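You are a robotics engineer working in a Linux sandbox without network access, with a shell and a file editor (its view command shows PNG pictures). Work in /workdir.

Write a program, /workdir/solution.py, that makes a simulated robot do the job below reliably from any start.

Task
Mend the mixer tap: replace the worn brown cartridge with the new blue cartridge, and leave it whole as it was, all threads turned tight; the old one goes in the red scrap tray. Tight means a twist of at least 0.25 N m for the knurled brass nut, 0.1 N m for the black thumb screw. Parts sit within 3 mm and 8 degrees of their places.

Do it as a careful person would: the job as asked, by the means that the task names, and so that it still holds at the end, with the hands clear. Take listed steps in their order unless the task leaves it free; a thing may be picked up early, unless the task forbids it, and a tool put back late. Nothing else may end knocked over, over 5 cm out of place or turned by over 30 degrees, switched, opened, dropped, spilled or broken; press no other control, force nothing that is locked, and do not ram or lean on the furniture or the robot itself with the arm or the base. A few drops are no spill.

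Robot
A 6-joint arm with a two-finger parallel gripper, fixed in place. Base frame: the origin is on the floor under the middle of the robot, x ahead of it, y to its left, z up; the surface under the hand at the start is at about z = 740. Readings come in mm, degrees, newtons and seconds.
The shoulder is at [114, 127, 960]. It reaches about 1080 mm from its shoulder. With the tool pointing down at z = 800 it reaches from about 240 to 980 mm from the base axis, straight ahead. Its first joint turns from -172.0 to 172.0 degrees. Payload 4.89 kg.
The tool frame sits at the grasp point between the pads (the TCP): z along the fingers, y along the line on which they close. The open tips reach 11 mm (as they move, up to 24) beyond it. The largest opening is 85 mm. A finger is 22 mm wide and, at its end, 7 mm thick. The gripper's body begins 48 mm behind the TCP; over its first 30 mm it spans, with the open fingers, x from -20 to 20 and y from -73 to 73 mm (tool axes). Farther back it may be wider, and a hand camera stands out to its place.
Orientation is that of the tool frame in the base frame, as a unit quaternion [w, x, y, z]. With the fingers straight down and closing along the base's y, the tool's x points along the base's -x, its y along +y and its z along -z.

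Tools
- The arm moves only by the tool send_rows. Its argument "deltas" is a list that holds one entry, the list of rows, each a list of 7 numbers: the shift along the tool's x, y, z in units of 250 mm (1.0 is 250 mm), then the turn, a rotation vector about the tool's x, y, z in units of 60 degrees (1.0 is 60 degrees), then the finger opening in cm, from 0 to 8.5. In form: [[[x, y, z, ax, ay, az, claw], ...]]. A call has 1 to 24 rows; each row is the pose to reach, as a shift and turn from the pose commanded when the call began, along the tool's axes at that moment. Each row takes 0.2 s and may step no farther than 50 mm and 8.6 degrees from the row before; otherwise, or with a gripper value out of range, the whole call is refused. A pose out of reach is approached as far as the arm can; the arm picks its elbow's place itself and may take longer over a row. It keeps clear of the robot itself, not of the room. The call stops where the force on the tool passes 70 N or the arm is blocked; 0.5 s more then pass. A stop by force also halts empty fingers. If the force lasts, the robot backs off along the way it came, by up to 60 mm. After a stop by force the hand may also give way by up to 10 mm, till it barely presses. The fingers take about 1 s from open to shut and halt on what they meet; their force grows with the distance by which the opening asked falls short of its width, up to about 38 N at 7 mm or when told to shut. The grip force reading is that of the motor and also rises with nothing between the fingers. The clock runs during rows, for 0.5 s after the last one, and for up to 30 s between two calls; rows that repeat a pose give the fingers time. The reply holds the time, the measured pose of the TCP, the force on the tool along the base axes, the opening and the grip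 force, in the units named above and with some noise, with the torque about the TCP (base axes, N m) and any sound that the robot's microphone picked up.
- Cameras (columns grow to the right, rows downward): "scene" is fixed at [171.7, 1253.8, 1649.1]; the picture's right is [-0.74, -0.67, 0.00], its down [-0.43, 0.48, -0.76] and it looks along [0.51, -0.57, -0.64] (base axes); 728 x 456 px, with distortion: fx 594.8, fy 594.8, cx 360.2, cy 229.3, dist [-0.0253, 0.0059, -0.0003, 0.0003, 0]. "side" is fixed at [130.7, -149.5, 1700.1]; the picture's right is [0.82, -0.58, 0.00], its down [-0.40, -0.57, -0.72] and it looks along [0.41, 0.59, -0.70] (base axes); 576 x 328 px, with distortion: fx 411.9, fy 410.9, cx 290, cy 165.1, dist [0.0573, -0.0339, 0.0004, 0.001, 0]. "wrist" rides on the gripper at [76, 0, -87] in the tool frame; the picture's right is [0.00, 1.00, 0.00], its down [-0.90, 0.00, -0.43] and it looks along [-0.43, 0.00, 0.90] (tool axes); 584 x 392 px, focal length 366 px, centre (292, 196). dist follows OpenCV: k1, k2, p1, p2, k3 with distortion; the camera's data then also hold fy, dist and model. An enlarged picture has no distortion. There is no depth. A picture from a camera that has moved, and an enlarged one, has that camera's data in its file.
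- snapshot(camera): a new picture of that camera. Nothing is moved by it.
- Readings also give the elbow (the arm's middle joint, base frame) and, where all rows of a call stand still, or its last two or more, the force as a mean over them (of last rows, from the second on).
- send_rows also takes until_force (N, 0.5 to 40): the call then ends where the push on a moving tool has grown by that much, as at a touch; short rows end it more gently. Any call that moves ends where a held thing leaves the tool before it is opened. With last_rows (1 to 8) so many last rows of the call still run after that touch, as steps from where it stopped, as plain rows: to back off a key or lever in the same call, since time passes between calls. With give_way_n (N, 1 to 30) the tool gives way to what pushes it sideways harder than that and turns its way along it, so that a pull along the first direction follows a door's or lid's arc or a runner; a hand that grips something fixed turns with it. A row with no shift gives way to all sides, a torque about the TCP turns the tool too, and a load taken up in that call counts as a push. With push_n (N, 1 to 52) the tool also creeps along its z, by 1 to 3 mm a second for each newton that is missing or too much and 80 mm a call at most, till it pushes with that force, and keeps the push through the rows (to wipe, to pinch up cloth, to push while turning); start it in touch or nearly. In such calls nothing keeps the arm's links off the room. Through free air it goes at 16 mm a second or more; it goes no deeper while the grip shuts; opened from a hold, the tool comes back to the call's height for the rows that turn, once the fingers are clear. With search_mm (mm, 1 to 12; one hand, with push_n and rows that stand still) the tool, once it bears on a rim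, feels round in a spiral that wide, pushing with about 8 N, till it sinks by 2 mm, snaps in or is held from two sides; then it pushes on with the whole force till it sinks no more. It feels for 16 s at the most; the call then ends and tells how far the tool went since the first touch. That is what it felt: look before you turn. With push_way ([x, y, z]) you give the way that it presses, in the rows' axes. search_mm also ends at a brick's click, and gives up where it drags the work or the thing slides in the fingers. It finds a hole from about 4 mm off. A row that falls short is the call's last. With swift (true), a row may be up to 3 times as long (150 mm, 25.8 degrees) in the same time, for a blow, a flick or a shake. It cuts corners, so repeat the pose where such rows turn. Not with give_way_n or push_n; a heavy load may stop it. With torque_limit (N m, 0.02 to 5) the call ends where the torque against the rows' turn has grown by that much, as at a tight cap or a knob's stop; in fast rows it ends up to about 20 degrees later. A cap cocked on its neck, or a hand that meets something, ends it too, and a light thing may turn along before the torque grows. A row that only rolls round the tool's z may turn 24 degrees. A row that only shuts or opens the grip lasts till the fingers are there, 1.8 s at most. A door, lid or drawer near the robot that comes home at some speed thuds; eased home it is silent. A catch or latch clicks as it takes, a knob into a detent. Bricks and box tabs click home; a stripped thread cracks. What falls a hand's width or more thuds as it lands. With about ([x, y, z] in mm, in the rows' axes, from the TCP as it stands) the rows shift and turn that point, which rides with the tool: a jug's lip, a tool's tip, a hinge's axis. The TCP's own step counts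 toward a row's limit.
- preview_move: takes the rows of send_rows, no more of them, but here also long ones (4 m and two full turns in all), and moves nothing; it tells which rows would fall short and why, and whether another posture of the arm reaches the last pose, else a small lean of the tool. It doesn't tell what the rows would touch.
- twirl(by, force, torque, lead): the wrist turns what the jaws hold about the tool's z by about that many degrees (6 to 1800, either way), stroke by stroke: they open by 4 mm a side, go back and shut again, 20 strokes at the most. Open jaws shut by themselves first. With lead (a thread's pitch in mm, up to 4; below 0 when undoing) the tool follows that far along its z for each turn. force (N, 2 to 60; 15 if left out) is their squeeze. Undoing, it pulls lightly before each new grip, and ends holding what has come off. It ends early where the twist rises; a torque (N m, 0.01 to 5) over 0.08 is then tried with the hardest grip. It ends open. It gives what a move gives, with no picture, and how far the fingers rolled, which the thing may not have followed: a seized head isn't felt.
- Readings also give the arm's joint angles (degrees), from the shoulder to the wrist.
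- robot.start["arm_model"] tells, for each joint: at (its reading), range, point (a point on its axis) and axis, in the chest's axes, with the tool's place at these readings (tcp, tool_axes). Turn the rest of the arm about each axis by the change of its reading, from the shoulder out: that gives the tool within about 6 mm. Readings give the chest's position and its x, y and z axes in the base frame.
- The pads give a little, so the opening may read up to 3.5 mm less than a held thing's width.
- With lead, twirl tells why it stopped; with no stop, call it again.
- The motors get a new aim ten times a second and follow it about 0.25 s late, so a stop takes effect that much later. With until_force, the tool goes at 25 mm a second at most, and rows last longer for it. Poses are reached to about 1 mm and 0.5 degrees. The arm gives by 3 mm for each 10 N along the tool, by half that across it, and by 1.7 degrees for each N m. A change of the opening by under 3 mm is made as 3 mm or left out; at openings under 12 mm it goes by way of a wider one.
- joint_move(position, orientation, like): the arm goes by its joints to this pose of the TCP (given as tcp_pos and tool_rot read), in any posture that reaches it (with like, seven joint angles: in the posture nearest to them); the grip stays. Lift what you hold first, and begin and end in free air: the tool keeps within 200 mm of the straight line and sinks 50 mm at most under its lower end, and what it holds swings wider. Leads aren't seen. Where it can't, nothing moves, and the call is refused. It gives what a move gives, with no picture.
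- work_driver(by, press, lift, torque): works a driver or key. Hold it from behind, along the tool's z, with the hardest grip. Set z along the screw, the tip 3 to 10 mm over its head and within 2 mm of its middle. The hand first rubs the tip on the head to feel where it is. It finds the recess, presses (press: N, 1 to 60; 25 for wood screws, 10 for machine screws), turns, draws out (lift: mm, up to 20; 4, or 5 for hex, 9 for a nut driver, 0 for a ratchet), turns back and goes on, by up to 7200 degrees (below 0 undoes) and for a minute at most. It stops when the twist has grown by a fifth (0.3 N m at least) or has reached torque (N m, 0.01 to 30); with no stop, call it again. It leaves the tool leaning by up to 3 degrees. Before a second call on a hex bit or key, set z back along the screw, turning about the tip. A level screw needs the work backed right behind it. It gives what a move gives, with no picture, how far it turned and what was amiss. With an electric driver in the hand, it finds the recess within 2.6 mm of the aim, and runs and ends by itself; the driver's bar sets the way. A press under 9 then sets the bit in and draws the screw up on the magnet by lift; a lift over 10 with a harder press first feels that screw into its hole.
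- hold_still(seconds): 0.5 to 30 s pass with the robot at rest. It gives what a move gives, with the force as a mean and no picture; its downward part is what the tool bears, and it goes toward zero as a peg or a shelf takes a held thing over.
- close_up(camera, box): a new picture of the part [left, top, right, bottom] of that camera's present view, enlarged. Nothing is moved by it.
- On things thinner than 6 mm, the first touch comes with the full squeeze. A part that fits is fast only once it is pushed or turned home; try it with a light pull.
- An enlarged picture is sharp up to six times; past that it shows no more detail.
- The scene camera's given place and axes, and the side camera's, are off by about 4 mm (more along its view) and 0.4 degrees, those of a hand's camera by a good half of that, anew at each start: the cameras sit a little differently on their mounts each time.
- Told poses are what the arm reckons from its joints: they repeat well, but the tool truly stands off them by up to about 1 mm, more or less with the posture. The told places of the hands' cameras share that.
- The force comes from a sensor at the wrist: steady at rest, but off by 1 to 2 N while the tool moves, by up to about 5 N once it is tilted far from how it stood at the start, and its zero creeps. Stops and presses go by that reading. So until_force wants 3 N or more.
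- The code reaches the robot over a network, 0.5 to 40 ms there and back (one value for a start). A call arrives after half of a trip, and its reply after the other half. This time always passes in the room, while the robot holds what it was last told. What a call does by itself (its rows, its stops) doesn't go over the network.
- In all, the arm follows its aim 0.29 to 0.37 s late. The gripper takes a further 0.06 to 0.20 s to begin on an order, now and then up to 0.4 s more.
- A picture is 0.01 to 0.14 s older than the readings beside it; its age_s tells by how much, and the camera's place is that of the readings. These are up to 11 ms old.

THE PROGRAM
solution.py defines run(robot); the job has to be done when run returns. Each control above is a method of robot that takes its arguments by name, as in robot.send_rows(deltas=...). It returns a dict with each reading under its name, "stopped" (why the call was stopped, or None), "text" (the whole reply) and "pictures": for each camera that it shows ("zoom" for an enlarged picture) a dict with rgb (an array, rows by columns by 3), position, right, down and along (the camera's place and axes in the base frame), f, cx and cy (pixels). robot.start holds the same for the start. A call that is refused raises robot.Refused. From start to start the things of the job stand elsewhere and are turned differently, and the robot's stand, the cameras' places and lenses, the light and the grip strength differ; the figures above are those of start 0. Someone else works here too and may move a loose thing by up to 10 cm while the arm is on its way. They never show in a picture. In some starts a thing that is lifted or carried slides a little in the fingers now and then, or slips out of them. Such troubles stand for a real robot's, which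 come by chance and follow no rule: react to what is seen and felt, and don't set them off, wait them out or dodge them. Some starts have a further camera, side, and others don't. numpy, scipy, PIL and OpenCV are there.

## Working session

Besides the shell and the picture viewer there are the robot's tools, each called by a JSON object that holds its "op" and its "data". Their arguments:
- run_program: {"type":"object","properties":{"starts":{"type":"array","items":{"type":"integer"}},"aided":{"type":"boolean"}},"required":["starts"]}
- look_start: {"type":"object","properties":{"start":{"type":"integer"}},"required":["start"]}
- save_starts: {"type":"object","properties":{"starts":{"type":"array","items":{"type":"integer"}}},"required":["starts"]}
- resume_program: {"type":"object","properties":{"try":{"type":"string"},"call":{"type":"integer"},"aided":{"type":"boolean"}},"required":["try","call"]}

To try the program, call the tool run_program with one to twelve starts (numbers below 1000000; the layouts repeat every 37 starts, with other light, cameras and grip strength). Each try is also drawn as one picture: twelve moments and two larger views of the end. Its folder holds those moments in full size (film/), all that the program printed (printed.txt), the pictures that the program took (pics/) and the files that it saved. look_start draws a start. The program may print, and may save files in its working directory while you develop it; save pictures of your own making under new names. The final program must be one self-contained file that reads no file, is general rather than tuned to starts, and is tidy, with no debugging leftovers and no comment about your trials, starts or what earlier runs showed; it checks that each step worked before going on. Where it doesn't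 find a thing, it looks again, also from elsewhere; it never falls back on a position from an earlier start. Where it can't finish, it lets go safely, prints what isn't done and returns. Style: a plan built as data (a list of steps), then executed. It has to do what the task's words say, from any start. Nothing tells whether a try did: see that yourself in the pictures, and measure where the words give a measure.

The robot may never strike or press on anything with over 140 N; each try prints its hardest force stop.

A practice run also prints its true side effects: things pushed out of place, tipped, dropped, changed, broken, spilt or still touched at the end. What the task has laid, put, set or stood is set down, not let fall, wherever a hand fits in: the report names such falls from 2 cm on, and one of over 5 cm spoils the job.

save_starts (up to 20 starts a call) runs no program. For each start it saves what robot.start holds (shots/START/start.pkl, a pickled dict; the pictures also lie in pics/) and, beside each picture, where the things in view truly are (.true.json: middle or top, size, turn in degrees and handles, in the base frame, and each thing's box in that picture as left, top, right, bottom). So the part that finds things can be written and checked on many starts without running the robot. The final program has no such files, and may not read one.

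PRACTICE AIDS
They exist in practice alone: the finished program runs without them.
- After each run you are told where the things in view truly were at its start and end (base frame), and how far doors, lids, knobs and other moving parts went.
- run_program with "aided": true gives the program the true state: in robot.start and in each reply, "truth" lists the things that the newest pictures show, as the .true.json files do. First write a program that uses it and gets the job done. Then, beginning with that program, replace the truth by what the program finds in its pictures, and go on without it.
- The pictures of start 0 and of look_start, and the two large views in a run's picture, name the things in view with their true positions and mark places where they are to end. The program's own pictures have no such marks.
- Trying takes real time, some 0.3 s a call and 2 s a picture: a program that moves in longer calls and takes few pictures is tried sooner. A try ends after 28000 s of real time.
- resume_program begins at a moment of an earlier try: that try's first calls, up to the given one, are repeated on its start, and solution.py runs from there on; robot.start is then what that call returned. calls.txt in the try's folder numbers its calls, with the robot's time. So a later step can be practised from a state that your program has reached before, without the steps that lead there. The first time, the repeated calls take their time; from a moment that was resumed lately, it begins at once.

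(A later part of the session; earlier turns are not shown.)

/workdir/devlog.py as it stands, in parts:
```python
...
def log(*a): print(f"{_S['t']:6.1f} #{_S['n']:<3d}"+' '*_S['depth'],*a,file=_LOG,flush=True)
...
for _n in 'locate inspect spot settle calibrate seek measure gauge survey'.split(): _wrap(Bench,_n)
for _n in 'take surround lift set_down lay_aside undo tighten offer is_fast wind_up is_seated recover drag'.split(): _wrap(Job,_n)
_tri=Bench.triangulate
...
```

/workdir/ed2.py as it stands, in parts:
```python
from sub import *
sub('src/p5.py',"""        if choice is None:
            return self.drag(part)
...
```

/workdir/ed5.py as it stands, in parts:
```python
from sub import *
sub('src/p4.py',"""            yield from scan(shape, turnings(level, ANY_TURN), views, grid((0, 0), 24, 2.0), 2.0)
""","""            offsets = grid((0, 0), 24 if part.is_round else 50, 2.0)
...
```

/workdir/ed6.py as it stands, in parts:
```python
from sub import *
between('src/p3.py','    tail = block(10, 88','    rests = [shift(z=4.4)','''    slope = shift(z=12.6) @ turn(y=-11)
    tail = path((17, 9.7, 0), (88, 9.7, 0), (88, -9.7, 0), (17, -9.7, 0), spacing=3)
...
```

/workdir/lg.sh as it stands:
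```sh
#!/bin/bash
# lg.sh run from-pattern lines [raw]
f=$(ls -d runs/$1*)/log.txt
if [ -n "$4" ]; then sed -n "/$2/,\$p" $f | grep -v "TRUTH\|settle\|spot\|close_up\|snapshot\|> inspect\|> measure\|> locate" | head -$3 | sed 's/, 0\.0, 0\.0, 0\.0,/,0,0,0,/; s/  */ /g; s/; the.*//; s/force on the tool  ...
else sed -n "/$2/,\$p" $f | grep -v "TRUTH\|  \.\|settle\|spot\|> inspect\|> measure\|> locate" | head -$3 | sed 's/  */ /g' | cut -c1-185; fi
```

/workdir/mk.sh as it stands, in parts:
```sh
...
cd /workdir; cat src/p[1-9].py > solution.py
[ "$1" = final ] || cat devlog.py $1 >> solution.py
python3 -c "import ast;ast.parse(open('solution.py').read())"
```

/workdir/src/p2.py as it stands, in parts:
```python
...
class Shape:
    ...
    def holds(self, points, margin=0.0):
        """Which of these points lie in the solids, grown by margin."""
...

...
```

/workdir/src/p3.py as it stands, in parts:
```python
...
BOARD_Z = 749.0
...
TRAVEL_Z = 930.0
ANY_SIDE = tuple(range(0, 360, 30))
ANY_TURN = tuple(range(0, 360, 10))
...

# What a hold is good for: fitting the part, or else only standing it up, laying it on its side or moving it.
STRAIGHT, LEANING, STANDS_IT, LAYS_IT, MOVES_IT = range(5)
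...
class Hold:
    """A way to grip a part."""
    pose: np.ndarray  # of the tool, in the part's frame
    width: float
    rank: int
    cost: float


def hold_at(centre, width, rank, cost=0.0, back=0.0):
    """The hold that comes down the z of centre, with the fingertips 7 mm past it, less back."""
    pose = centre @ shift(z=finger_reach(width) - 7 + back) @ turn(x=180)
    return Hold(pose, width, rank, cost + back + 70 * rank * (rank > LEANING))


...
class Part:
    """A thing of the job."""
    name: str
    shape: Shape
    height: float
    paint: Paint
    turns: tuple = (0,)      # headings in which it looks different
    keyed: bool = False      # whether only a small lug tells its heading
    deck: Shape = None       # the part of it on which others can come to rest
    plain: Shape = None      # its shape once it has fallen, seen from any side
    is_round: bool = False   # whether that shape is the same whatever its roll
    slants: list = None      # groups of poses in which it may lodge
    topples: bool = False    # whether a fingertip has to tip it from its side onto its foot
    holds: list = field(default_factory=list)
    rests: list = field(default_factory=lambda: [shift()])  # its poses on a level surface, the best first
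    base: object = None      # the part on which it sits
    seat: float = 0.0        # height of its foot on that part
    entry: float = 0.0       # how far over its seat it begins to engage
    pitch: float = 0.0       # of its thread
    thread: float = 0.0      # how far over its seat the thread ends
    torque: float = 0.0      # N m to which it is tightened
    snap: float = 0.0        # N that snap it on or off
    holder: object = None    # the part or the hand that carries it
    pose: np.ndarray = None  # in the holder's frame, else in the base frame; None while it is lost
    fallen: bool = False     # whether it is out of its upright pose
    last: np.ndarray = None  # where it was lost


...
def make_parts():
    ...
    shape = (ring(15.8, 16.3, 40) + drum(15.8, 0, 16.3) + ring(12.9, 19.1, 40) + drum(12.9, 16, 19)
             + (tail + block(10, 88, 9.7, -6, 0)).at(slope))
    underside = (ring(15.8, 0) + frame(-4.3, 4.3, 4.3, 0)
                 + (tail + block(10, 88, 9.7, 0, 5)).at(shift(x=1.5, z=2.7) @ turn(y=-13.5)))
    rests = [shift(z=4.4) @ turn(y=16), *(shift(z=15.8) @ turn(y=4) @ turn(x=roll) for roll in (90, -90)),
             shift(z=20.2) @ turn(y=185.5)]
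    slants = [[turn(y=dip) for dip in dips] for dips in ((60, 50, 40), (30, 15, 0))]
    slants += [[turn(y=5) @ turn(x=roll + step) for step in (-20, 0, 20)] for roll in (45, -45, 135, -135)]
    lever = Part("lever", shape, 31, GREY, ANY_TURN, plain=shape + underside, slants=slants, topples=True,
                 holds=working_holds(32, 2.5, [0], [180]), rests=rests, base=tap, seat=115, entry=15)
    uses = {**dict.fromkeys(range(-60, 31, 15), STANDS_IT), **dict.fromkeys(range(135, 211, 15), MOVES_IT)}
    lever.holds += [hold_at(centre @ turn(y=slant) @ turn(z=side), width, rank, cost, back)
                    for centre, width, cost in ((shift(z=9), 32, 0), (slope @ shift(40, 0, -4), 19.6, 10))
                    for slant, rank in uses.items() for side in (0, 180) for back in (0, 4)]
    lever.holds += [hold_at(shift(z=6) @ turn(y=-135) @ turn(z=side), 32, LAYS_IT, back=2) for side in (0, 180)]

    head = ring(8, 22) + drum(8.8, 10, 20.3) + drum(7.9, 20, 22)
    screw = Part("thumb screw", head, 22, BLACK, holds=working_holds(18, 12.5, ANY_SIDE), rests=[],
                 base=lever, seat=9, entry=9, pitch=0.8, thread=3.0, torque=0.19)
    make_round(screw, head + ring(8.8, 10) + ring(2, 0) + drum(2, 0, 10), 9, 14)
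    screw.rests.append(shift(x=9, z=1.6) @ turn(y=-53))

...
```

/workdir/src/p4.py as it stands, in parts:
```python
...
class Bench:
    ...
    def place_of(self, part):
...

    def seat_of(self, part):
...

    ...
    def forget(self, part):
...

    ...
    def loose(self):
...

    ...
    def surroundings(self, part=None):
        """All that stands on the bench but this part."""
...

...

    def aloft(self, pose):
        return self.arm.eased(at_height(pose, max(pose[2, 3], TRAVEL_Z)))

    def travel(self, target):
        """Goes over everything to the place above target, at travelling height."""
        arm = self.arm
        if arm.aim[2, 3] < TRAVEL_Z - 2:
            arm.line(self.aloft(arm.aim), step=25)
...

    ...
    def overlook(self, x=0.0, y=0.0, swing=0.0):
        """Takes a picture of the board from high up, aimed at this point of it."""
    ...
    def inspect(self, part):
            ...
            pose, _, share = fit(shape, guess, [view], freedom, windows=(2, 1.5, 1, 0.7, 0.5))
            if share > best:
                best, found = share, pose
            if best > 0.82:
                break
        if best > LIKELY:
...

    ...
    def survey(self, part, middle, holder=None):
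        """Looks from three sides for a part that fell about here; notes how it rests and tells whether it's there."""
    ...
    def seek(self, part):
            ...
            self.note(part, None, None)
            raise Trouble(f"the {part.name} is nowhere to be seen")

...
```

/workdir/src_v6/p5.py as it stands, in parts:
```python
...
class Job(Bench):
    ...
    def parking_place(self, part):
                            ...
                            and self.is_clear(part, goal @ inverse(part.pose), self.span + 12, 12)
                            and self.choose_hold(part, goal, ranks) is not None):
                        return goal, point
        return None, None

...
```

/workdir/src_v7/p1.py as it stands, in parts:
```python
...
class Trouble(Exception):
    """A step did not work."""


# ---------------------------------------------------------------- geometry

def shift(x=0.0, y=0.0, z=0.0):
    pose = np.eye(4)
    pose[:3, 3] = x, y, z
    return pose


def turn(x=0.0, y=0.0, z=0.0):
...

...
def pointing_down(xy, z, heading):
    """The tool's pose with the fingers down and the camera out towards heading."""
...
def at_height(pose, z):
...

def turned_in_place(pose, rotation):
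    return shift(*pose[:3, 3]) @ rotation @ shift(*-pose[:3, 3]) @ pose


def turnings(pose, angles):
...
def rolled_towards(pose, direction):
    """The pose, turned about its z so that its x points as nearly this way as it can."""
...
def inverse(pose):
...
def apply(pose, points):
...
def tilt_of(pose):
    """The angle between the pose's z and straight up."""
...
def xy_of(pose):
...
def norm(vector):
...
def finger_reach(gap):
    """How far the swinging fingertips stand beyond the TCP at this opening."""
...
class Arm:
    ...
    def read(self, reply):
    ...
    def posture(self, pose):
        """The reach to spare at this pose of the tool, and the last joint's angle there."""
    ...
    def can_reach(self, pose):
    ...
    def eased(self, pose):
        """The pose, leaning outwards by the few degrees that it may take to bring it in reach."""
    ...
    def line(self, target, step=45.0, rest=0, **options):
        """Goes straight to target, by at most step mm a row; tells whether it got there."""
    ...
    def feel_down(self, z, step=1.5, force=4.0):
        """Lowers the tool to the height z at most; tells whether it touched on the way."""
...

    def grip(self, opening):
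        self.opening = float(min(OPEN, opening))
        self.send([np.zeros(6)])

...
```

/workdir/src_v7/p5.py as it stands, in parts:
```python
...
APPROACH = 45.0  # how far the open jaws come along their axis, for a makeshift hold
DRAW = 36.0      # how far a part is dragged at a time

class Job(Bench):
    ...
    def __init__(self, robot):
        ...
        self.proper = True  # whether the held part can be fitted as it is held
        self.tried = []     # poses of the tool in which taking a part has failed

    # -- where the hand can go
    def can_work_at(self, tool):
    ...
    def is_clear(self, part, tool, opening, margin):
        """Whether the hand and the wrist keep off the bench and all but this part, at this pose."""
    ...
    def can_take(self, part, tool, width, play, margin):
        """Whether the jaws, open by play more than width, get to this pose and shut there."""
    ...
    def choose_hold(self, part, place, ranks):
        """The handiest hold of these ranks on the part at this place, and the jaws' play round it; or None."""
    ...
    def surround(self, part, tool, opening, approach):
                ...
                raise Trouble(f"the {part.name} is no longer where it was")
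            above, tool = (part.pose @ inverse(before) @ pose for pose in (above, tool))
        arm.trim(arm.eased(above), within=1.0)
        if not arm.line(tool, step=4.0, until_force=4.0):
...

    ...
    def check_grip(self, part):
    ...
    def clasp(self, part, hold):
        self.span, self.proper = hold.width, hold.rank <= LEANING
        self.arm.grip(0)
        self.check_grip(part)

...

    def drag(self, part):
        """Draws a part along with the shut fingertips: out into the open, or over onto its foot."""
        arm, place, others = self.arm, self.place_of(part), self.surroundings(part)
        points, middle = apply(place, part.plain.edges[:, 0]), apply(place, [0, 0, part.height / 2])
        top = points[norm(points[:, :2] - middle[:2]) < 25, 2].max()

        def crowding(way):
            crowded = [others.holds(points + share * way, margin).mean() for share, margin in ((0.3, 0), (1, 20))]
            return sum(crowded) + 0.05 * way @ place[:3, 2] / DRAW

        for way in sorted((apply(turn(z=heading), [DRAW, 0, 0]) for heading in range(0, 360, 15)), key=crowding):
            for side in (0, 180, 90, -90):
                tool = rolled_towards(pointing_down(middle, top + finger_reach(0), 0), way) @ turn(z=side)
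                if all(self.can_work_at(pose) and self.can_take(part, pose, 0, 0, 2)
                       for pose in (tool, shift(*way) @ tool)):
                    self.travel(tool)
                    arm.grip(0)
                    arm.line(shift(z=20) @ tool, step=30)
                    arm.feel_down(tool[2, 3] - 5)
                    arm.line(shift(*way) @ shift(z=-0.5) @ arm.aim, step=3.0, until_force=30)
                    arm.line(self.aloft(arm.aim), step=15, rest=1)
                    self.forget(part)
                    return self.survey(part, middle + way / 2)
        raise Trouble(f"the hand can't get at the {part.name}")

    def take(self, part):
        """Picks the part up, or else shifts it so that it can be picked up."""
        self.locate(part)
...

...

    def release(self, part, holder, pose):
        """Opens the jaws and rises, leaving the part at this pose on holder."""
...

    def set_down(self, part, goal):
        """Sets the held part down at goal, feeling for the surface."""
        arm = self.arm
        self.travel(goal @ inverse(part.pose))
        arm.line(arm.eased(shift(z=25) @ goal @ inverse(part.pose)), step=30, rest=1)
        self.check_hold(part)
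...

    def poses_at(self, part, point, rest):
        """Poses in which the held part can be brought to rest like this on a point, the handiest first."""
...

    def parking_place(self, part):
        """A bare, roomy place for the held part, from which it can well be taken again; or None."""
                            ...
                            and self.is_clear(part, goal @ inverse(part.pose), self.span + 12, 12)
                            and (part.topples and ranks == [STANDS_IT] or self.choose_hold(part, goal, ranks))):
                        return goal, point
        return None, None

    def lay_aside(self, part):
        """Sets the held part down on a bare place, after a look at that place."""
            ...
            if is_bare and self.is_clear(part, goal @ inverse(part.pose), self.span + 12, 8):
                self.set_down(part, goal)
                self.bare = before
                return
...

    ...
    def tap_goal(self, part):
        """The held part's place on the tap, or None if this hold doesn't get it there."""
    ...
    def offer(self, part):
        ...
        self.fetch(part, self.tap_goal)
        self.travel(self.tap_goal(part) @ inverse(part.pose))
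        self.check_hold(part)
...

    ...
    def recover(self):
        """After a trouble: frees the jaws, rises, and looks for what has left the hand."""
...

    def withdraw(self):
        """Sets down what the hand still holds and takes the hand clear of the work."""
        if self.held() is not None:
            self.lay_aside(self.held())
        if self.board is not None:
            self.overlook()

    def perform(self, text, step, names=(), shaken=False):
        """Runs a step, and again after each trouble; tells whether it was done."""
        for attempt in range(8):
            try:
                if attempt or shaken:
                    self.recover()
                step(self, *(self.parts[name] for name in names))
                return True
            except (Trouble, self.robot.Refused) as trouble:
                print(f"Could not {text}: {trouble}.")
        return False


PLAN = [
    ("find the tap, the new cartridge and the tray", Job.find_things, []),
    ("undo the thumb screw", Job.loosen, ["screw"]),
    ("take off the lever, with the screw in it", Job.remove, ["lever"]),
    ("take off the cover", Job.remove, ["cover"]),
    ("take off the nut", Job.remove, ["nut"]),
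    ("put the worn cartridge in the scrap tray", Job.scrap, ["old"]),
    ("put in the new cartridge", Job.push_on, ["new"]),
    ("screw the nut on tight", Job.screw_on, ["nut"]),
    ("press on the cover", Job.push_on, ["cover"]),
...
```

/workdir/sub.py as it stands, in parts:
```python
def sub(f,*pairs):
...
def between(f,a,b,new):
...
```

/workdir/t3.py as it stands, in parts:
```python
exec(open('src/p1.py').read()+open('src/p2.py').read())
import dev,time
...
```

View /workdir/v/a.png

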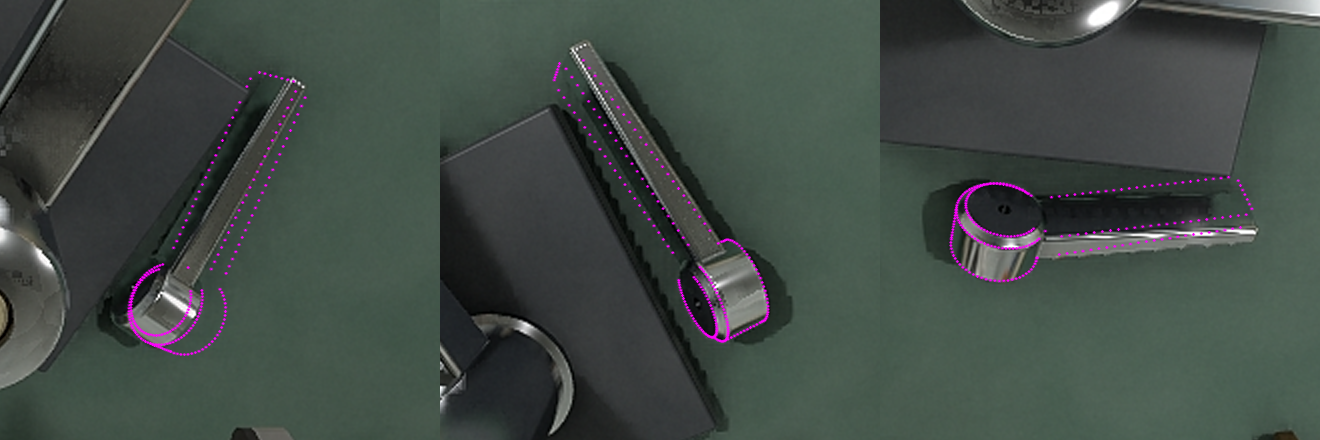

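```bash
cd /workdir && cat > ed7.py <<'EOF'
from sub import *
sub('src/p1.py','''    """A step did not work."""
''','''    """A step did not work."""
    weight = 1


class Missing(Trouble):
    """A thorough search found nothing."""
    weight = 4
''',
'''def turned_in_place(pose, rotation):
    return shift(*pose[:3, 3]) @ rotation @ shift(*-pose[:3, 3]) @ pose
''','''def about(point, rotation):
    return shift(*point) @ rotation @ inverse(shift(*point))


def turned_in_place(pose, rotation):
    return about(pose[:3, 3], rotation) @ pose
''',
'''    def grip(self, opening):
''','''    def draw_along(self, way, push):
        """Goes this way while pressing down on what lies under the fingertips."""
        self.line(shift(*way) @ self.aim, step=2.5, push_n=push)
        self.aim[:3, 3] = self.pose[:3, 3]

    def grip(self, opening):
''')
sub('src/p3.py','''    cost: float


def hold_at(centre, width, rank, cost=0.0, back=0.0):''','''    cost: float
    swing: int        # how far the part has to turn between the pads to come upright


def hold_at(centre, width, rank, cost=0.0, back=0.0, swing=0):''',
"70 * rank * (rank > LEANING))","70 * rank * (rank > LEANING), swing)",
"""    topples: bool = False    # whether a fingertip has to tip it from its side onto its foot
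""","",
"slants=slants, topples=True,","slants=slants,",
"""hold_at(shift(z=6) @ turn(y=-135) @ turn(z=side), 32, LAYS_IT, back=2) for side in (0, 180)]""",
"""hold_at(shift(*HUB) @ turn(y=-135) @ turn(z=side), 32, LAYS_IT, back=3, swing=70)
                    for side in (0, 180)]""",
"""ANY_SIDE = """,
"""HUB = (0.0, 0.0, 7.0)         # the middle of the lever's hub
TAIL_END = (87.5, 0.0, 23.0)  # and the end of its tail
ANY_SIDE = """,
"# What a hold is good for: fitting the part, or else only standing it up, laying it on its side or moving it.",
"# What a hold is good for: fitting the part, or else only standing it up, turning it over or moving it.")
s=open('src/p3.py').read().replace('LAYS_IT','TURNS_IT'); open('src/p3.py','w').write(s)
sub('src/p4.py','''    def aloft(self, pose):
        return self.arm.eased(at_height(pose, max(pose[2, 3], TRAVEL_Z)))
''','''    def travel_z(self):
        """The height at which the hand passes over everything; more if a tail may hang down from it."""
        held = self.held()
        return TRAVEL_Z + 65 * (held is not None and held.fallen and not held.is_round)

    def aloft(self, pose):
        return self.arm.eased(at_height(pose, max(pose[2, 3], self.travel_z())))
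''',
"if arm.aim[2, 3] < TRAVEL_Z - 2:","if arm.aim[2, 3] < self.travel_z() - 2:",
'''            raise Trouble(f"the {part.name} is nowhere to be seen")''','''            raise Missing(f"the {part.name} is nowhere to be seen")''',
'''            if share > best:
                best, found = share, pose
            if best > 0.82:
''','''            share -= 0.02 * max(0.0, norm(pose[:3, 3] - pivot[:3, 3]) - 2)
            if share > best:
                best, found = share, pose
            if best > 0.8:
''')
between('src/p5.py','    def drag(self, part):','    def take(self, part):','''    def drag(self, part):
        """Draws a part along under the shut fingertips: out into the open, or over onto its foot."""
        arm, place, others = self.arm, self.place_of(part), self.surroundings(part)
        points, middle = apply(place, part.plain.edges[:, 0]), apply(place, [0, 0, part.height / 2])
        near = points[norm(points[:, :2] - middle[:2]) < 25]
        top = near[near[:, 2] > near[:, 2].max() - 2].mean(0)

        def crowding(way):
            checks = ((0.25, 0), (0.5, 0), (1.0, 0), (1.0, 20))
            return (sum(others.holds(points + share * way, margin).mean() for share, margin in checks)
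                    + 0.1 * way @ place[:3, 2] / DRAW)

        for way in sorted((apply(turn(z=heading), [DRAW, 0, 0]) for heading in range(0, 360, 15)), key=crowding):
            for tool in turnings(rolled_towards(pointing_down(top, top[2] + finger_reach(0), 0), way), ANY_SIDE[::3]):
                if all(self.can_work_at(pose) and self.can_take(part, pose, 0, 0, 2)
                       for pose in (tool, shift(*way) @ tool)):
                    self.travel(tool)
                    arm.grip(0)
                    arm.line(shift(z=20) @ tool, step=30)
                    arm.feel_down(tool[2, 3] - 5)
                    arm.draw_along(way, 6)
                    arm.line(self.aloft(arm.aim), step=15, rest=1)
                    self.forget(part)
                    return self.survey(part, middle + way / 2)
        raise Trouble(f"the hand can't get at the {part.name}")

''')
s=open('src/p5.py').read().replace('LAYS_IT','TURNS_IT'); open('src/p5.py','w').write(s)
sub('src/p5.py',"DRAW = 36.0 ","DRAW = 48.0 ",
"""        self.tried = []     # poses of the tool in which taking a part has failed
""","""        self.swing = 0      # how far it has to turn between the pads to come upright
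        self.tried = []     # poses of the tool in which taking a part has failed
""",
"""            above, tool = (part.pose @ inverse(before) @ pose for pose in (above, tool))
""","""            if part.fallen and norm(xy_of(part.pose) - xy_of(before)) < 3:
                part.pose = before
            above, tool = (part.pose @ inverse(before) @ pose for pose in (above, tool))
""",
"        self.span, self.proper = hold.width, hold.rank <= LEANING\n","        self.span, self.proper, self.swing = hold.width, hold.rank <= LEANING, hold.swing\n",
"""                            and (part.topples and ranks == [STANDS_IT] or self.choose_hold(part, goal, ranks))):
""","""                            and self.choose_hold(part, goal, ranks) is not None):
""",
'''    def release(self, part, holder, pose):''','''    def tool_for(self, part, goal):
        """The tool's pose when it leaves the held part at goal."""
        return goal @ about(HUB, turn(y=self.swing)) @ inverse(part.pose)

    def release(self, part, holder, pose):''',
'''    def poses_at(self, part, point, rest):''','''    def swing_down(self, part, goal):
        """Stands the held lever on the end of its tail and swings it down to goal, turning between the pads."""
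        arm, tool = self.arm, self.tool_for(part, goal)
        arc = [shift(*(apply(goal @ about(TAIL_END, turn(y=angle)), HUB) - apply(goal, HUB))) @ tool
               for angle in range(self.swing, 0, -10)]
        self.travel(arc[0])
        arm.line(shift(z=25) @ arc[0], step=30)
        if not arm.feel_down(arc[0][2, 3] - 8, step=3.0):
            raise Trouble(f"the {part.name} doesn't meet the surface where it should")
        for pose in arc[1:]:
            arm.line(pose, step=4.0, until_force=20)
        arm.feel_down(tool[2, 3] - 3, force=8.0)
        self.check_grip(part)
        self.release(part, None, goal)

    def poses_at(self, part, point, rest):''',
"                self.set_down(part, goal)\n                self.bare","                (self.swing_down if self.swing else self.set_down)(part, goal)\n                self.bare")
s=open('src/p5.py').read()
s=s.replace("        return goal @ about(HUB, turn(y=self.swing)) @ inverse(part.pose)","XXXX").replace("self.tap_goal(part) @ inverse(part.pose)","self.tool_for(part, self.tap_goal(part))").replace("shift(z=25) @ goal @ inverse(part.pose)","shift(z=25) @ self.tool_for(part, goal)").replace("goal @ inverse(part.pose)","self.tool_for(part, goal)").replace("XXXX","        return goal @ about(HUB, turn(y=self.swing)) @ inverse(part.pose)")
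open('src/p5.py','w').write(s)
between('src/p5.py','    def parking_place(self, part):','    def lay_aside(self, part):','''    def bare_places(self):
        """Points of the bench to put things on, the best first; and a map of the bare space round every point."""
        points, bare = self.room, self.bare.copy()
        for edge in self.surroundings().edges[:, 0]:
            bare &= norm(points[..., :2] - edge[:2]) > 4
        space = 5.0 * cv2.distanceTransform(np.pad(bare, 1).astype(np.uint8), cv2.DIST_L2, 5)[1:-1, 1:-1]
        to_tap = norm(points[..., :2] - xy_of(self.tap.pose))
        to_others = np.min([norm(points[..., :2] - xy_of(other.pose)) for other in self.loose()], 0)
        cost = to_tap / 8 + 3 * np.maximum(0, 55 - space) + np.maximum(0, 100 - to_others)
        cost += 6 * (BOARD_Z - points[..., 2])
        usable = ((space > 30) & (to_tap > 115))[::3, ::3]
        return points[::3, ::3][usable][np.argsort(cost[::3, ::3][usable])], space

    def parking_place(self, part):
        """A bare, roomy place for the held part, from which it can well be taken again; or None."""
        points, space = self.bare_places()
        for rest in part.rests:
            ranks = ([STRAIGHT], [STANDS_IT], [TURNS_IT])[round(tilt_of(rest) / 90)]
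            for point in points:
                for goal in self.poses_at(part, point, rest):
                    local = (apply(goal, part.shape.edges[:, 0]) - self.room[0, 0]) @ self.board[:3, :2]
                    if (map_coordinates(space, local.T / 5.0, order=1).min() > 8
                            and self.is_clear(part, self.tool_for(part, goal), self.span + 12, 12)
                            and self.choose_hold(part, goal, ranks) is not None):
                        return goal, point
        return None, None

''')
between('src/p5.py','    def withdraw(self):','PLAN = [','''    def withdraw(self):
        """Takes the hand clear of the work; what it still holds is first lowered onto a bare place, just as it is."""
        arm, held = self.arm, self.held()
        for point in self.bare_places()[0] if held else []:
            tool = shift(*(point - apply(self.place_of(held), [0, 0, held.height / 2]))) @ arm.pose
            if arm.can_reach(tool) and arm.can_reach(self.aloft(tool)):
                self.travel(tool)
                arm.feel_down(tool[2, 3], step=3.0)
                self.release(held, None, self.place_of(held))
                break
        if self.board is not None:
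            self.overlook()

    def perform(self, text, step, names=(), shaken=False):
        """Runs a step, and again after each trouble while patience lasts; tells whether it was done."""
        patience = 8
        while patience > 0:
            try:
                if shaken:
                    self.recover()
                step(self, *(self.parts[name] for name in names))
                return True
            except (Trouble, self.robot.Refused) as trouble:
                print(f"Could not {text}: {trouble}.")
                patience, shaken = patience - getattr(trouble, "weight", 1), True
        return False


''')
sub('devlog.py',"recover drag'","recover drag swing_down'")
EOF
python3 ed7.py && ./mk.sh inject.py && python3 undef.py; grep -n "inverse(part.pose)" src/p5.py
```

```text
undefined set()
attrs set()
unused {'run', '__add__'} set()
long []
188:        return goal @ about(HUB, turn(y=self.swing)) @ inverse(part.pose)
386:        self.locate(self.tap, arm.posture(self.seat_of(part) @ inverse(part.pose))[1] * (not part.pitch))
```

```bash
cd /workdir && python3 - <<'EOF'
from sub import *
sub('src/p5.py',"arm.posture(self.seat_of(part) @ inverse(part.pose))[1]","arm.posture(self.tool_for(part, self.seat_of(part)))[1]")
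EOF
./mk.sh inject.py
```

```text
(no output)
```

{"op": "run_program", "data": {"starts": [51,53,54,55,57,64], "aided": true}}

```text
start 51: the program ran to its end; ended at 320 s after 187 calls; force stops 0; side effects: none; picture: runs/028_start51/film.png
truly, at the start (base frame, mm): mixer tap middle [706.0, 354.0, 794.0], turned -40.0 degrees; blue cartridge middle [807.0, 206.0, 778.0], turned -110.0 degrees; tap lever middle [702.0, 349.0, 879.0], turned -40.0 degrees; chrome cover middle [725.0, 377.0, 845.0], turned -40.0 degrees; black thumb screw middle [725.0, 377.0, 884.0], turned -40.0 degrees; scrap top [672.0, 63.0, 753.0], turned 98.0 degrees; red scrap tray middle [672.0, 63.0, 760.0], turned 98.0 degrees
truly, at the end (base frame, mm): mixer tap middle [705.0, 354.0, 794.0], turned -40.0 degrees; blue cartridge middle [807.0, 206.0, 778.0], turned -110.0 degrees; tap lever middle [673.0, 517.0, 758.0], turned -31.0 degrees; chrome cover middle [725.0, 377.0, 845.0], turned -40.0 degrees; worn brown cartridge middle [724.0, 376.0, 850.0], turned -40.0 degrees; scrap top [672.0, 63.0, 753.0], turned 98.0 degrees; green work board middle [731.0, 297.0, 754.0], turned -87.0 degrees; red scrap tray middle [672.0, 63.0, 760.0], turned 98.0 degrees
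Could not take off the lever, with the screw in it: forced drop of the lever.
Could not put on the lever: there is no room for the lever.
Could not put on the lever: there is no room for the lever.
Could not put on the lever: there is no room for the lever.
Could not put on the lever: there is no room for the lever.
Could not put on the lever: there is no room for the lever.
Could not put on the lever: there is no room for the lever.
Could not put on the lever: there is no room for the lever.
Could not put on the lever: there is no room for the lever.
Not done: put on the lever; turn the thumb screw tight; take the hand clear.

start 53: the program ran to its end; ended at 342 s after 237 calls; force stops 0; side effects: mx screw on the floor; picture: runs/028_start53/film.png
truly, at the start (base frame, mm): mixer tap middle [718.0, 352.0, 794.0], turned -103.0 degrees; blue cartridge middle [777.0, 199.0, 778.0], turned 68.0 degrees; tap lever middle [712.0, 353.0, 879.0], turned -103.0 degrees; chrome cover middle [747.0, 345.0, 845.0], turned -103.0 degrees; black thumb screw middle [747.0, 345.0, 884.0], turned -103.0 degrees; scrap top [723.0, 61.0, 753.0], turned -90.0 degrees
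truly, at the end (base frame, mm): mixer tap middle [718.0, 352.0, 794.0], turned -103.0 degrees; blue cartridge middle [777.0, 199.0, 778.0], turned 68.0 degrees; tap lever middle [712.0, 354.0, 876.0], turned -103.0 degrees; chrome cover middle [747.0, 345.0, 845.0], turned -103.0 degrees; black thumb screw middle [-348.0, 678.0, 9.0], turned -121.0 degrees; worn brown cartridge middle [746.0, 345.0, 850.0], turned -103.0 degrees; scrap top [723.0, 61.0, 753.0], turned -90.0 degrees; green work board middle [769.0, 306.0, 754.0], turned -90.0 degrees; red scrap tray middle [723.0, 61.0, 760.0], turned -90.0 degrees
Could not take off the lever, with the screw in it: the arm was stopped in row 2: the held thing left the tool; the commanded pose is now the measured one.
Could not put on the lever: forced drop of the lever.
Could not turn the thumb screw tight: the thumb screw is nowhere to be seen.
Could not turn the thumb screw tight: the thumb screw is nowhere to be seen.
Not done: turn the thumb screw tight; take the hand clear.

start 54: the program ran to its end; ended at 281 s after 175 calls; force stops 0; side effects: none; picture: runs/028_start54/film.png
truly, at the start (base frame, mm): mixer tap middle [695.0, 381.0, 794.0], turned -93.0 degrees; blue cartridge middle [746.0, 178.0, 778.0], turned -171.0 degrees; tap lever middle [689.0, 381.0, 879.0], turned -93.0 degrees; chrome cover middle [725.0, 379.0, 845.0], turned -93.0 degrees; black thumb screw middle [725.0, 379.0, 884.0], turned -93.0 degrees; scrap top [658.0, 87.0, 753.0], turned -86.0 degrees; red scrap tray middle [658.0, 87.0, 760.0], turned -86.0 degrees; green work board middle [687.0, 334.0, 754.0], turned -86.0 degrees
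truly, at the end (base frame, mm): mixer tap middle [695.0, 381.0, 794.0], turned -93.0 degrees; blue cartridge middle [746.0, 178.0, 778.0], turned -171.0 degrees; tap lever middle [707.0, 468.0, 758.0], turned 97.0 degrees; chrome cover middle [725.0, 379.0, 845.0], turned -93.0 degrees; black thumb screw middle [392.0, 669.0, 749.0], turned -172.0 degrees; worn brown cartridge middle [724.0, 379.0, 850.0], turned -93.0 degrees; scrap top [658.0, 87.0, 753.0], turned -86.0 degrees; green work board middle [687.0, 334.0, 754.0], turned -86.0 degrees; red scrap tray middle [658.0, 87.0, 760.0], turned -86.0 degrees
Could not take off the lever, with the screw in it: forced drop of the lever.
Could not put on the lever: the fingers met something at the lever.
Could not put on the lever: the fingers met something at the lever.
Could not put on the lever: the fingers met something at the lever.
Could not put on the lever: the fingers met something at the lever.
Could not put on the lever: the fingers met something at the lever.
Could not put on the lever: the fingers met something at the lever.
Could not put on the lever: the fingers met something at the lever.
Could not put on the lever: the fingers met something at the lever.
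Not done: put on the lever; turn the thumb screw tight; take the hand clear.

start 55: the program ran to its end; ended at 332 s after 243 calls; force stops 0; side effects: none; picture: runs/028_start55/film.png
truly, at the start (base frame, mm): mixer tap middle [693.0, 419.0, 794.0], turned -53.0 degrees; blue cartridge middle [698.0, 284.0, 778.0], turned -69.0 degrees; tap lever middle [688.0, 415.0, 879.0], turned -53.0 degrees; chrome cover middle [717.0, 437.0, 845.0], turned -53.0 degrees; black thumb screw middle [717.0, 437.0, 884.0], turned -53.0 degrees; scrap top [709.0, 175.0, 753.0], turned -14.0 degrees
truly, at the end (base frame, mm): mixer tap middle [692.0, 419.0, 794.0], turned -53.0 degrees; blue cartridge middle [698.0, 285.0, 778.0], turned -69.0 degrees; tap lever middle [687.0, 415.0, 876.0], turned -54.0 degrees; chrome cover middle [717.0, 437.0, 845.0], turned -53.0 degrees; black thumb screw middle [1138.0, 384.0, 741.0], turned 30.0 degrees; worn brown cartridge middle [716.0, 436.0, 850.0], turned -53.0 degrees; scrap top [709.0, 175.0, 753.0], turned -14.0 degrees; green work board middle [711.0, 400.0, 754.0], turned -89.0 degrees; red scrap tray middle [709.0, 175.0, 760.0], turned -14.0 degrees
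Could not take off the lever, with the screw in it: forced drop of the lever.
Could not turn the thumb screw tight: the thumb screw is nowhere to be seen.
Could not turn the thumb screw tight: the thumb screw is nowhere to be seen.
Not done: turn the thumb screw tight; take the hand clear.

start 57: the program ran to its end; ended at 159 s after 122 calls; force stops 0; side effects: none; picture: runs/028_start57/film.png
truly, at the start (base frame, mm): mixer tap middle [804.0, 418.0, 794.0], turned -87.0 degrees; blue cartridge middle [795.0, 271.0, 778.0], turned -63.0 degrees; tap lever middle [798.0, 418.0, 879.0], turned -87.0 degrees; chrome cover middle [834.0, 420.0, 845.0], turned -87.0 degrees; black thumb screw middle [834.0, 420.0, 884.0], turned -87.0 degrees; scrap top [777.0, 119.0, 753.0], turned 41.0 degrees
truly, at the end (base frame, mm): mixer tap middle [804.0, 418.0, 794.0], turned -87.0 degrees; blue cartridge middle [795.0, 271.0, 778.0], turned -63.0 degrees; tap lever middle [904.0, 446.0, 764.0], turned -121.0 degrees; chrome cover middle [834.0, 420.0, 845.0], turned -87.0 degrees; black thumb screw middle [1008.0, 406.0, 749.0], turned -115.0 degrees; worn brown cartridge middle [832.0, 420.0, 850.0], turned -87.0 degrees; scrap top [777.0, 119.0, 753.0], turned 41.0 degrees; green work board middle [847.0, 348.0, 754.0], turned -90.0 degrees; red scrap tray middle [777.0, 119.0, 760.0], turned 41.0 degrees
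Could not take off the lever, with the screw in it: forced drop of the lever.
Could not put on the lever: the hand can't get at the lever.
Could not put on the lever: the hand can't get at the lever.
Could not put on the lever: the hand can't get at the lever.
Could not put on the lever: the hand can't get at the lever.
Could not put on the lever: the hand can't get at the lever.
Could not put on the lever: the hand can't get at the lever.
Could not put on the lever: the hand can't get at the lever.
Could not put on the lever: the hand can't get at the lever.
Not done: put on the lever; turn the thumb screw tight; take the hand clear.

start 64: the program ran to its end; ended at 325 s after 191 calls; force stops 0; side effects: none; picture: runs/028_start64/film.png
truly, at the start (base frame, mm): mixer tap middle [722.0, 519.0, 794.0], turned -78.0 degrees; blue cartridge middle [776.0, 394.0, 778.0], turned 30.0 degrees; tap lever middle [716.0, 518.0, 879.0], turned -78.0 degrees; chrome cover middle [752.0, 525.0, 845.0], turned -78.0 degrees; black thumb screw middle [752.0, 525.0, 884.0], turned -78.0 degrees; scrap top [720.0, 203.0, 753.0], turned -92.0 degrees
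truly, at the end (base frame, mm): mixer tap middle [722.0, 519.0, 794.0], turned -78.0 degrees; blue cartridge middle [776.0, 394.0, 778.0], turned 30.0 degrees; tap lever middle [801.0, 656.0, 758.0], turned -89.0 degrees; chrome cover middle [752.0, 526.0, 845.0], turned -78.0 degrees; black thumb screw middle [689.0, 609.0, 758.0], turned 166.0 degrees; worn brown cartridge middle [751.0, 525.0, 850.0], turned -78.0 degrees; scrap top [720.0, 204.0, 753.0], turned -92.0 degrees; green work board middle [775.0, 447.0, 754.0], turned -92.0 degrees; red scrap tray middle [720.0, 204.0, 760.0], turned -92.0 degrees
Could not put on the lever: forced drop of the lever.
Could not put on the lever: there is no room for the lever.
Could not put on the lever: there is no room for the lever.
Could not put on the lever: there is no room for the lever.
Could not put on the lever: there is no room for the lever.
Could not put on the lever: there is no room for the lever.
Could not put on the lever: there is no room for the lever.
Could not put on the lever: there is no room for the lever.
Not done: put on the lever; turn the thumb screw tight; take the hand clear.
```

```bash
cd /workdir; cat > tl.sh <<'EOF'
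#!/bin/bash
for d in $(ls -d runs/$1*); do echo "== $d"; grep -h "DROP\| ! \|triangulate\|hold \|> drag\|> swing\|Traceback" $d/log.txt | sed "s/  */ /g; s/('[a-z ]*', //" | cut -c1-${2:-130} | head -${3:-20}; done
EOF
chmod +x tl.sh; ./tl.sh 028
```

```text
== runs/028_start51
 86.4 #61 hold lever (0, 32, 14, 0, 0)
 99.8 #73 DROP lever 0 6
 103.6 #75 ! lay_aside forced drop of the lever [[617.0, 433.0, 763.0], -153.0, 137, 75)]
 119.7 #87 triangulate 2 [963.98 530.4 755.8 ] False
 149.1 #107 triangulate 3 [724.26 376.82 891.5 ] False
 176.9 #119 triangulate 3 [591.15 463.5 753.77] [593.08 462.37 772.1 ] h-65 tilt139
 193.8 #123 hold lever (4, 32, 14, 41, 284)
 240.6 #155 hold lever (3, 32, 14, 51, 213)
 266.3 #169 ! lay_aside there is no room for the lever [[657.0, 489.0, 978.0], -31.0, 174, 169)]
 269.6 #170 ! lay_aside there is no room for the lever [[657.0, 489.0, 978.0], -31.0, 174, 170)]
 272.7 #171 ! lay_aside there is no room for the lever [[657.0, 489.0, 978.0], -31.0, 174, 171)]
 275.9 #172 ! lay_aside there is no room for the lever [[657.0, 489.0, 978.0], -31.0, 174, 172)]
 279.1 #173 ! lay_aside there is no room for the lever [[657.0, 489.0, 978.0], -31.0, 174, 173)]
 282.4 #174 ! lay_aside there is no room for the lever [[657.0, 489.0, 978.0], -31.0, 174, 174)]
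 285.7 #175 ! lay_aside there is no room for the lever [[657.0, 489.0, 978.0], -31.0, 174, 175)]
 289.0 #176 ! lay_aside there is no room for the lever [[657.0, 489.0, 978.0], -31.0, 174, 176)]
== runs/028_start53
 86.0 #57 hold lever (0, 32, 14, 0, 0)
 100.6 #68 ! lift the arm was stopped in row 2: the held thing left the tool; the commanded pose is now the measured one [[679.0, 
 121.8 #90 triangulate 3 [747.03 346.34 891.5 ] False
 151.0 #102 triangulate 3 [718.29 265.72 753.77] [718.44 264.46 771.58] h151 tilt159
 169.2 #106 hold lever (4, 32, 12, 15, 284)
 189.3 #115 DROP lever 0 6
 192.7 #117 ! lift forced drop of the lever [[679.0, 248.0, 757.0], -102.0, 17, 117)]
 209.4 #130 triangulate 3 [712.88 241.95 768.3 ] [717.23 241.1 753.54] h168 tilt17
 226.4 #134 hold lever (0, 32, 14, 16, 0)
 280.8 #188 triangulate 3 [747.71 346.34 896. ] False
 300.6 #201 ! seek the thumb screw is nowhere to be seen [[-348.0, 678.0, 9.0], -121.0, 90, 201)]
 318.4 #221 triangulate 3 [747.04 346.13 896. ] False
 338.7 #234 ! seek the thumb screw is nowhere to be seen [[-348.0, 678.0, 9.0], -121.0, 90, 234)]
== runs/028_start54
 85.8 #58 hold lever (0, 32, 14, 0, 0)
 96.2 #66 DROP lever 2 7
 100.2 #68 ! lay_aside forced drop of the lever [[707.0, 468.0, 758.0], 97.0, 174, 68)]
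 118.7 #83 triangulate 3 [741.56 474.25 753.77] [743.8 473.7 768.94] h-174 tilt178
 135.7 #87 hold lever (4, 32, 7, 2, 280)
 144.9 #93 ! surround the fingers met something at the lever [[707.0, 468.0, 758.0], 97.0, 174, 93)]
 152.5 #98 hold lever (4, 32, 7, 2, 280)
 162.9 #104 ! surround the fingers met something at the lever [[707.0, 468.0, 758.0], 97.0, 174, 104)]
 172.4 #110 hold lever (4, 32, 7, 2, 280)
 180.8 #115 ! surround the fingers met something at the lever [[707.0, 468.0, 758.0], 97.0, 174, 115)]
 188.5 #120 hold lever (4, 32, 7, 2, 280)
 198.6 #126 ! surround the fingers met something at the lever [[707.0, 468.0, 758.0], 97.0, 174, 126)]
 208.1 #132 hold lever (4, 32, 7, 2, 280)
 216.5 #137 ! surround the fingers met something at the lever [[707.0, 468.0, 758.0], 97.0, 174, 137)]
 224.1 #142 hold lever (4, 32, 7, 2, 280)
 234.4 #148 ! surround the fingers met something at the lever [[707.0, 468.0, 758.0], 97.0, 174, 148)]
 243.9 #154 hold lever (4, 32, 7, 2, 280)
 252.2 #159 ! surround the fingers met something at the lever [[707.0, 468.0, 758.0], 97.0, 174, 159)]
 259.8 #164 hold lever (4, 32, 7, 2, 280)
 270.0 #170 ! surround the fingers met something at the lever [[707.0, 468.0, 758.0], 97.0, 174, 170)]
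== runs/028_start55
 85.7 #58 hold lever (0, 32, 14, 0, 0)
 101.2 #71 DROP lever 1 7
 104.7 #73 ! set_down forced drop of the lever [[788.0, 539.0, 757.0], -63.0, 16, 73)]
 127.7 #88 triangulate 3 [817.36 553.6 768.3 ] [822.83 556.74 752.77] h-153 tilt18
 145.6 #92 hold lever (0, 32, 14, 16, 0)
 202.2 #150 triangulate 3 [716.25 436.38 896. ] False
 225.8 #167 triangulate 3 [691.54 110.91 758. ] False
 245.7 #179 triangulate 3 [751.5 293.41 758. ] False
 255.0 #183 ! seek the thumb screw is nowhere to be seen [[1138.0, 384.0, 741.0], 30.0, 100, 183)]
 276.4 #207 triangulate 3 [716.15 436.52 896. ] False
 299.4 #224 triangulate 3 [704.25 109.04 758. ] False
 320.4 #237 triangulate 3 [734.99 239.33 760. ] False
 329.2 #240 ! seek the thumb screw is nowhere to be seen [[1138.0, 384.0, 741.0], 30.0, 100, 240)]
== runs/028_start57
 87.1 #59 hold lever (0, 32, 14, 0, 0)
 99.8 #69 DROP lever 0 4
 102.8 #71 ! set_down forced drop of the lever [[904.0, 446.0, 764.0], -121.0, 1, 71)]
 119.7 #84 triangulate 3 [931.85 426.54 753.77] [935.54 428.19 749.25] h149 tilt1
 136.5 #88 hold lever None
 136.5 #88 > drag lever
 136.5 #88 ! drag the hand can't get at the lever [[904.0, 446.0, 764.0], -121.0, 1, 88)]
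 138.9 #92 hold lever None
 138.9 #92 > drag lever
 138.9 #92 ! drag the hand can't get at the lever [[904.0, 446.0, 764.0], -121.0, 1, 92)]
 142.1 #97 hold lever None
 142.1 #97 > drag lever
 142.1 #97 ! drag the hand can't get at the lever [[904.0, 446.0, 764.0], -121.0, 1, 97)]
 145.3 #102 hold lever None
 145.3 #102 > drag lever
 145.3 #102 ! drag the hand can't get at the lever [[904.0, 446.0, 764.0], -121.0, 1, 102)]
 148.5 #107 hold lever None
 148.5 #107 > drag lever
 148.5 #107 ! drag the hand can't get at the lever [[904.0, 446.0, 764.0], -121.0, 1, 107)]
 150.8 #111 hold lever None
== runs/028_start64
 87.2 #58 hold lever (0, 32, 14, 0, 0)
 115.2 #80 hold lever (0, 32, 14, 16, 0)
 126.4 #89 DROP lever 0 6
 130.0 #91 ! locate forced drop of the lever [[722.0, 519.0, 794.0], -78.0, 0, 91)]
 146.4 #104 triangulate 3 [779.94 738.6 753.77] [780.54 740.74 768.8 ] h-129 tilt173
 164.6 #108 hold lever (4, 19.6, 14, 20, 294)
 205.6 #134 hold lever (4, 32, 14, 5, 280)
 250.1 #161 hold lever (3, 32, 14, 51, 213)
 274.9 #174 ! lay_aside there is no room for the lever [[721.0, 642.0, 978.0], -89.0, 174, 174)]
 278.1 #175 ! lay_aside there is no room for the lever [[721.0, 642.0, 978.0], -89.0, 174, 175)]
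 281.1 #176 ! lay_aside there is no room for the lever [[721.0, 642.0, 978.0], -89.0, 174, 176)]
 284.2 #177 ! lay_aside there is no room for the lever [[721.0, 642.0, 978.0], -89.0, 174, 177)]
 287.2 #178 ! lay_aside there is no room for the lever [[721.0, 642.0, 978.0], -89.0, 174, 178)]
 290.2 #179 ! lay_aside there is no room for the lever [[721.0, 642.0, 978.0], -89.0, 174, 179)]
 293.4 #180 ! lay_aside there is no room for the lever [[721.0, 642.0, 978.0], -89.0, 174, 180)]
```

```bash
cd /workdir && for d in runs/01[5-9]* runs/02*; do [ -f $d/log.txt ] && grep -H "held thing left" $d/log.txt | grep " ! " | sed "s/  */ /g; s/the arm was stopped in//; s/: the held thing left.*measured one//; s/runs\///; s/\/log.txt//" | cut -c1-140; done; ls -d runs/01[5-9]* runs/02* | wc -l; grep -l "isn't between" runs/02*/log.txt
```

```text
019_start11: 267.7 #187 ! locate  row 4 [('mixer tap', [701.0, 511.0, 794.0], -68.0, 0, 187)]
019_start11: 267.7 #187 ! offer  row 4 [('blue cartridge', [738.0, 345.0, 761.0], -44.0, 90, 187)]
022_start16: 277.7 #180 ! lift  row 6 [('blue cartridge', [818.0, 172.0, 763.0], 54.0, 90, 180)]
022_start16: 593.5 #416 ! lift  row 4 [('tap lever', [737.0, 469.0, 757.0], -91.0, 16, 416)]
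022_start9: 247.8 #149 ! lift  row 2 [('worn brown cartridge', [783.0, 469.0, 859.0], -47.0, 41, 149)]
023_start24: 408.8 #242 ! locate  row 4 [('mixer tap', [673.0, 401.0, 794.0], -104.0, 0, 242)]
023_start25: 399.3 #265 ! locate  row 8 [('mixer tap', [703.0, 503.0, 794.0], -105.0, 0, 265)]
023_start27: 635.0 #404 ! locate  row 7 [('mixer tap', [722.0, 519.0, 794.0], -78.0, 0, 404)]
024_start20: 168.2 #93 ! set_down  row 6 [('chrome cover', [894.0, 296.0, 767.0], -90.0, 0, 93)]
025_start41: 403.5 #209 ! lift  row 6 [('worn brown cartridge', [758.0, 364.0, 763.0], 0.0, 90, 209)]
026_start50: 556.0 #341 ! locate  row 4 [('mixer tap', [779.0, 426.0, 794.0], -74.0, 0, 341)]
026_start53: 581.8 #285 ! lift  row 6 [('blue cartridge', [816.0, 177.0, 763.0], 57.0, 90, 285)]
026_start61: 693.2 #392 ! lift  row 7 [('tap lever', [834.0, 280.0, 759.0], 138.0, 90, 392)]
028_start53: 100.6 #68 ! lift  row 2 [('tap lever', [679.0, 300.0, 780.0], 68.0, 151, 68)]
97
runs/023_start21/log.txt
runs/023_start23/log.txt
runs/023_start29/log.txt
runs/027_start63/log.txt
```

```bash
cd /workdir && grep -h "TRUTH tap lever\|TRUTH black\|DROP" runs/028_start53/log.txt | sed 's/  */ /g' | head -14 | cut -c1-140; ./lg.sh 028_start53 "> lift lever" 8 raw; ./lg.sh 028_start54 "#83 " 14 raw
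```

```text
 99.4 #67 TRUTH tap lever [712.0, 354.0, 877.0] #66 -> [712.0, 354.0, 895.0] -103.0 4
 99.4 #67 TRUTH black thumb screw [747.0, 345.0, 887.0] #66 -> [747.0, 346.0, 903.0] 107.0 4
 100.6 #68 TRUTH tap lever [712.0, 354.0, 895.0] #67 -> [679.0, 300.0, 780.0] 68.0 151
 100.6 #68 TRUTH black thumb screw [747.0, 346.0, 903.0] #67 -> [354.0, 447.0, 748.0] 76.0 84
 101.7 #69 TRUTH tap lever [679.0, 300.0, 780.0] #68 -> [687.0, 285.0, 767.0] 57.0 158
 101.7 #69 TRUTH black thumb screw [354.0, 447.0, 748.0] #68 -> [-352.0, 680.0, 8.0] -129.0 61
 103.2 #70 TRUTH black thumb screw [-352.0, 680.0, 8.0] #69 -> [-348.0, 678.0, 9.0] -121.0 90
 180.8 #113 TRUTH tap lever [687.0, 285.0, 767.0] #112 -> [686.0, 285.0, 774.0] 57.0 158
 183.8 #114 TRUTH tap lever [686.0, 285.0, 774.0] #113 -> [681.0, 275.0, 818.0] 57.0 158
 189.3 #115 TRUTH tap lever [681.0, 275.0, 818.0] #114 -> [680.0, 276.0, 913.0] 57.0 158
 189.3 #115 DROP lever 0 6
 191.2 #116 TRUTH tap lever [680.0, 276.0, 913.0] #115 -> [679.0, 248.0, 757.0] -102.0 17
 239.6 #145 TRUTH tap lever [679.0, 248.0, 757.0] #144 -> [679.0, 248.0, 765.0] -102.0 17
 241.7 #146 TRUTH tap lever [679.0, 248.0, 765.0] #145 -> [679.0, 247.0, 905.0] -100.0 20
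 97.7 #66 > lift lever
 99.4 #67 .5 [0.0, 0.0, -19.0, 0.0, -0.0, 0.0, 0.0] {'until_force': 7} p[747.2, 346.8, 908.2] j30.0 F[-0.8, -0.3, -0.8] T0.0 g31.9
 100.6 #68 .2 [0.0, 0.0, -20.7, 0.0, -0.0, 0.0, 0.0] p[747.1, 346.9, 929.8] j30.0 F[0.0, 0.7, -0.6] T0.01 g0.0 stopped in row 2: the held thing left the tool
 100.6 #68 ! lift the arm was stopped in row 2: the held thing left the tool
 100.6 #68 > recover
 101.7 #69 .2 [0.0,0,0,0, 0.0, 0.0, 0.0] p[747.1, 347.0, 929.7] j30.0 F[0.06, 0.56, -0.52] T0.01 g0.0 heard: thud
 103.2 #70 .1 [0.0,0,0,0, 0.0, 0.0, 44.0] p[747.1, 347.0, 929.7] j30.0 F[0.08, 0.55, -0.52] T0.0 g44.3
 104.1 #71 .1 [-0.0, -0.0, -0.2, 0.0, -0.0, 0.0, 44.0] {'until_force': 22} p[747.1, 347.0, 929.7] j30.0 F[0.1, 0.6, -0.6] T0.0 g44.3
 118.7 #83 triangulate 3 [741.56 474.25 753.77] [743.8 473.7 768.94] h-174 tilt178
 118.7 #83 < survey True s0.75 lever at [743.8 473.7 768.94] h-174.2 lean177.5 FALLEN | err[-0.01 1.71 -2.16] 178.8 tilt174
 118.7 #83 < seek None s0.75 lever at [743.8 473.7 768.94] h-174.2 lean177.5 FALLEN | err[-0.01 1.71 -2.16] 178.8 tilt174
 118.7 #83 > offer lever
 118.7 #83 > take lever
 134.2 #84 .2 [0.0,0,0,0, 0.0, 39.9, 85.0] p[742.1, 474.1, 930.7] j-20.0 F[-0.3, -0.3, 0.0] T0.01 g85.0
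 135.7 #85 .4 [-1.2, -2.2, 0.0, -0.0, 0.0, 20.2, 85.0] p[744.6, 473.2, 930.7] j0.3 F[-0.4, 0.1, 0.1] T-0.02 g85.0
 135.7 #87 < measure True s0.84 lever at [743.56 473.6 768.94] h-174.3 lean177.5 FALLEN | err[-0.25 1.64 -2.16] 178.7 tilt174
 135.7 #87 hold lever (4, 32, 7, 2, 280)
 135.7 #87 > surround lever
 137.4 #88 .4 [-1.9, 0.5, 0.0, 0.7, 2.4, 19.7, 39.0] p[746.2, 474.7, 930.4] j19.9 F[-0.3, -0.1, 0.1] T0.0 g39.8
 138.9 #89 .4 [-4.1, 2.1, 108.4, -0.0, -0.0, -0.0, 39.0] p[746.1, 474.0, 821.8] j19.8 F[-0.2, -0.1, -0.1] T0.0 g39.8
 138.9 #90 < measure True s0.71 lever at [742.42 473.59 768.94] h-173.3 lean177.5 FALLEN | err[-1.32 1. -2.16] 179.7 tilt174
 139.9 #91 .1 [0.6, 0.9, 0.3, -0.0, -0.0, 0.0, 39.0] p[745.3, 474.9, 821.6] j19.9 F[-0.2, -0.2, 0.1] T0.0 g39.8
```

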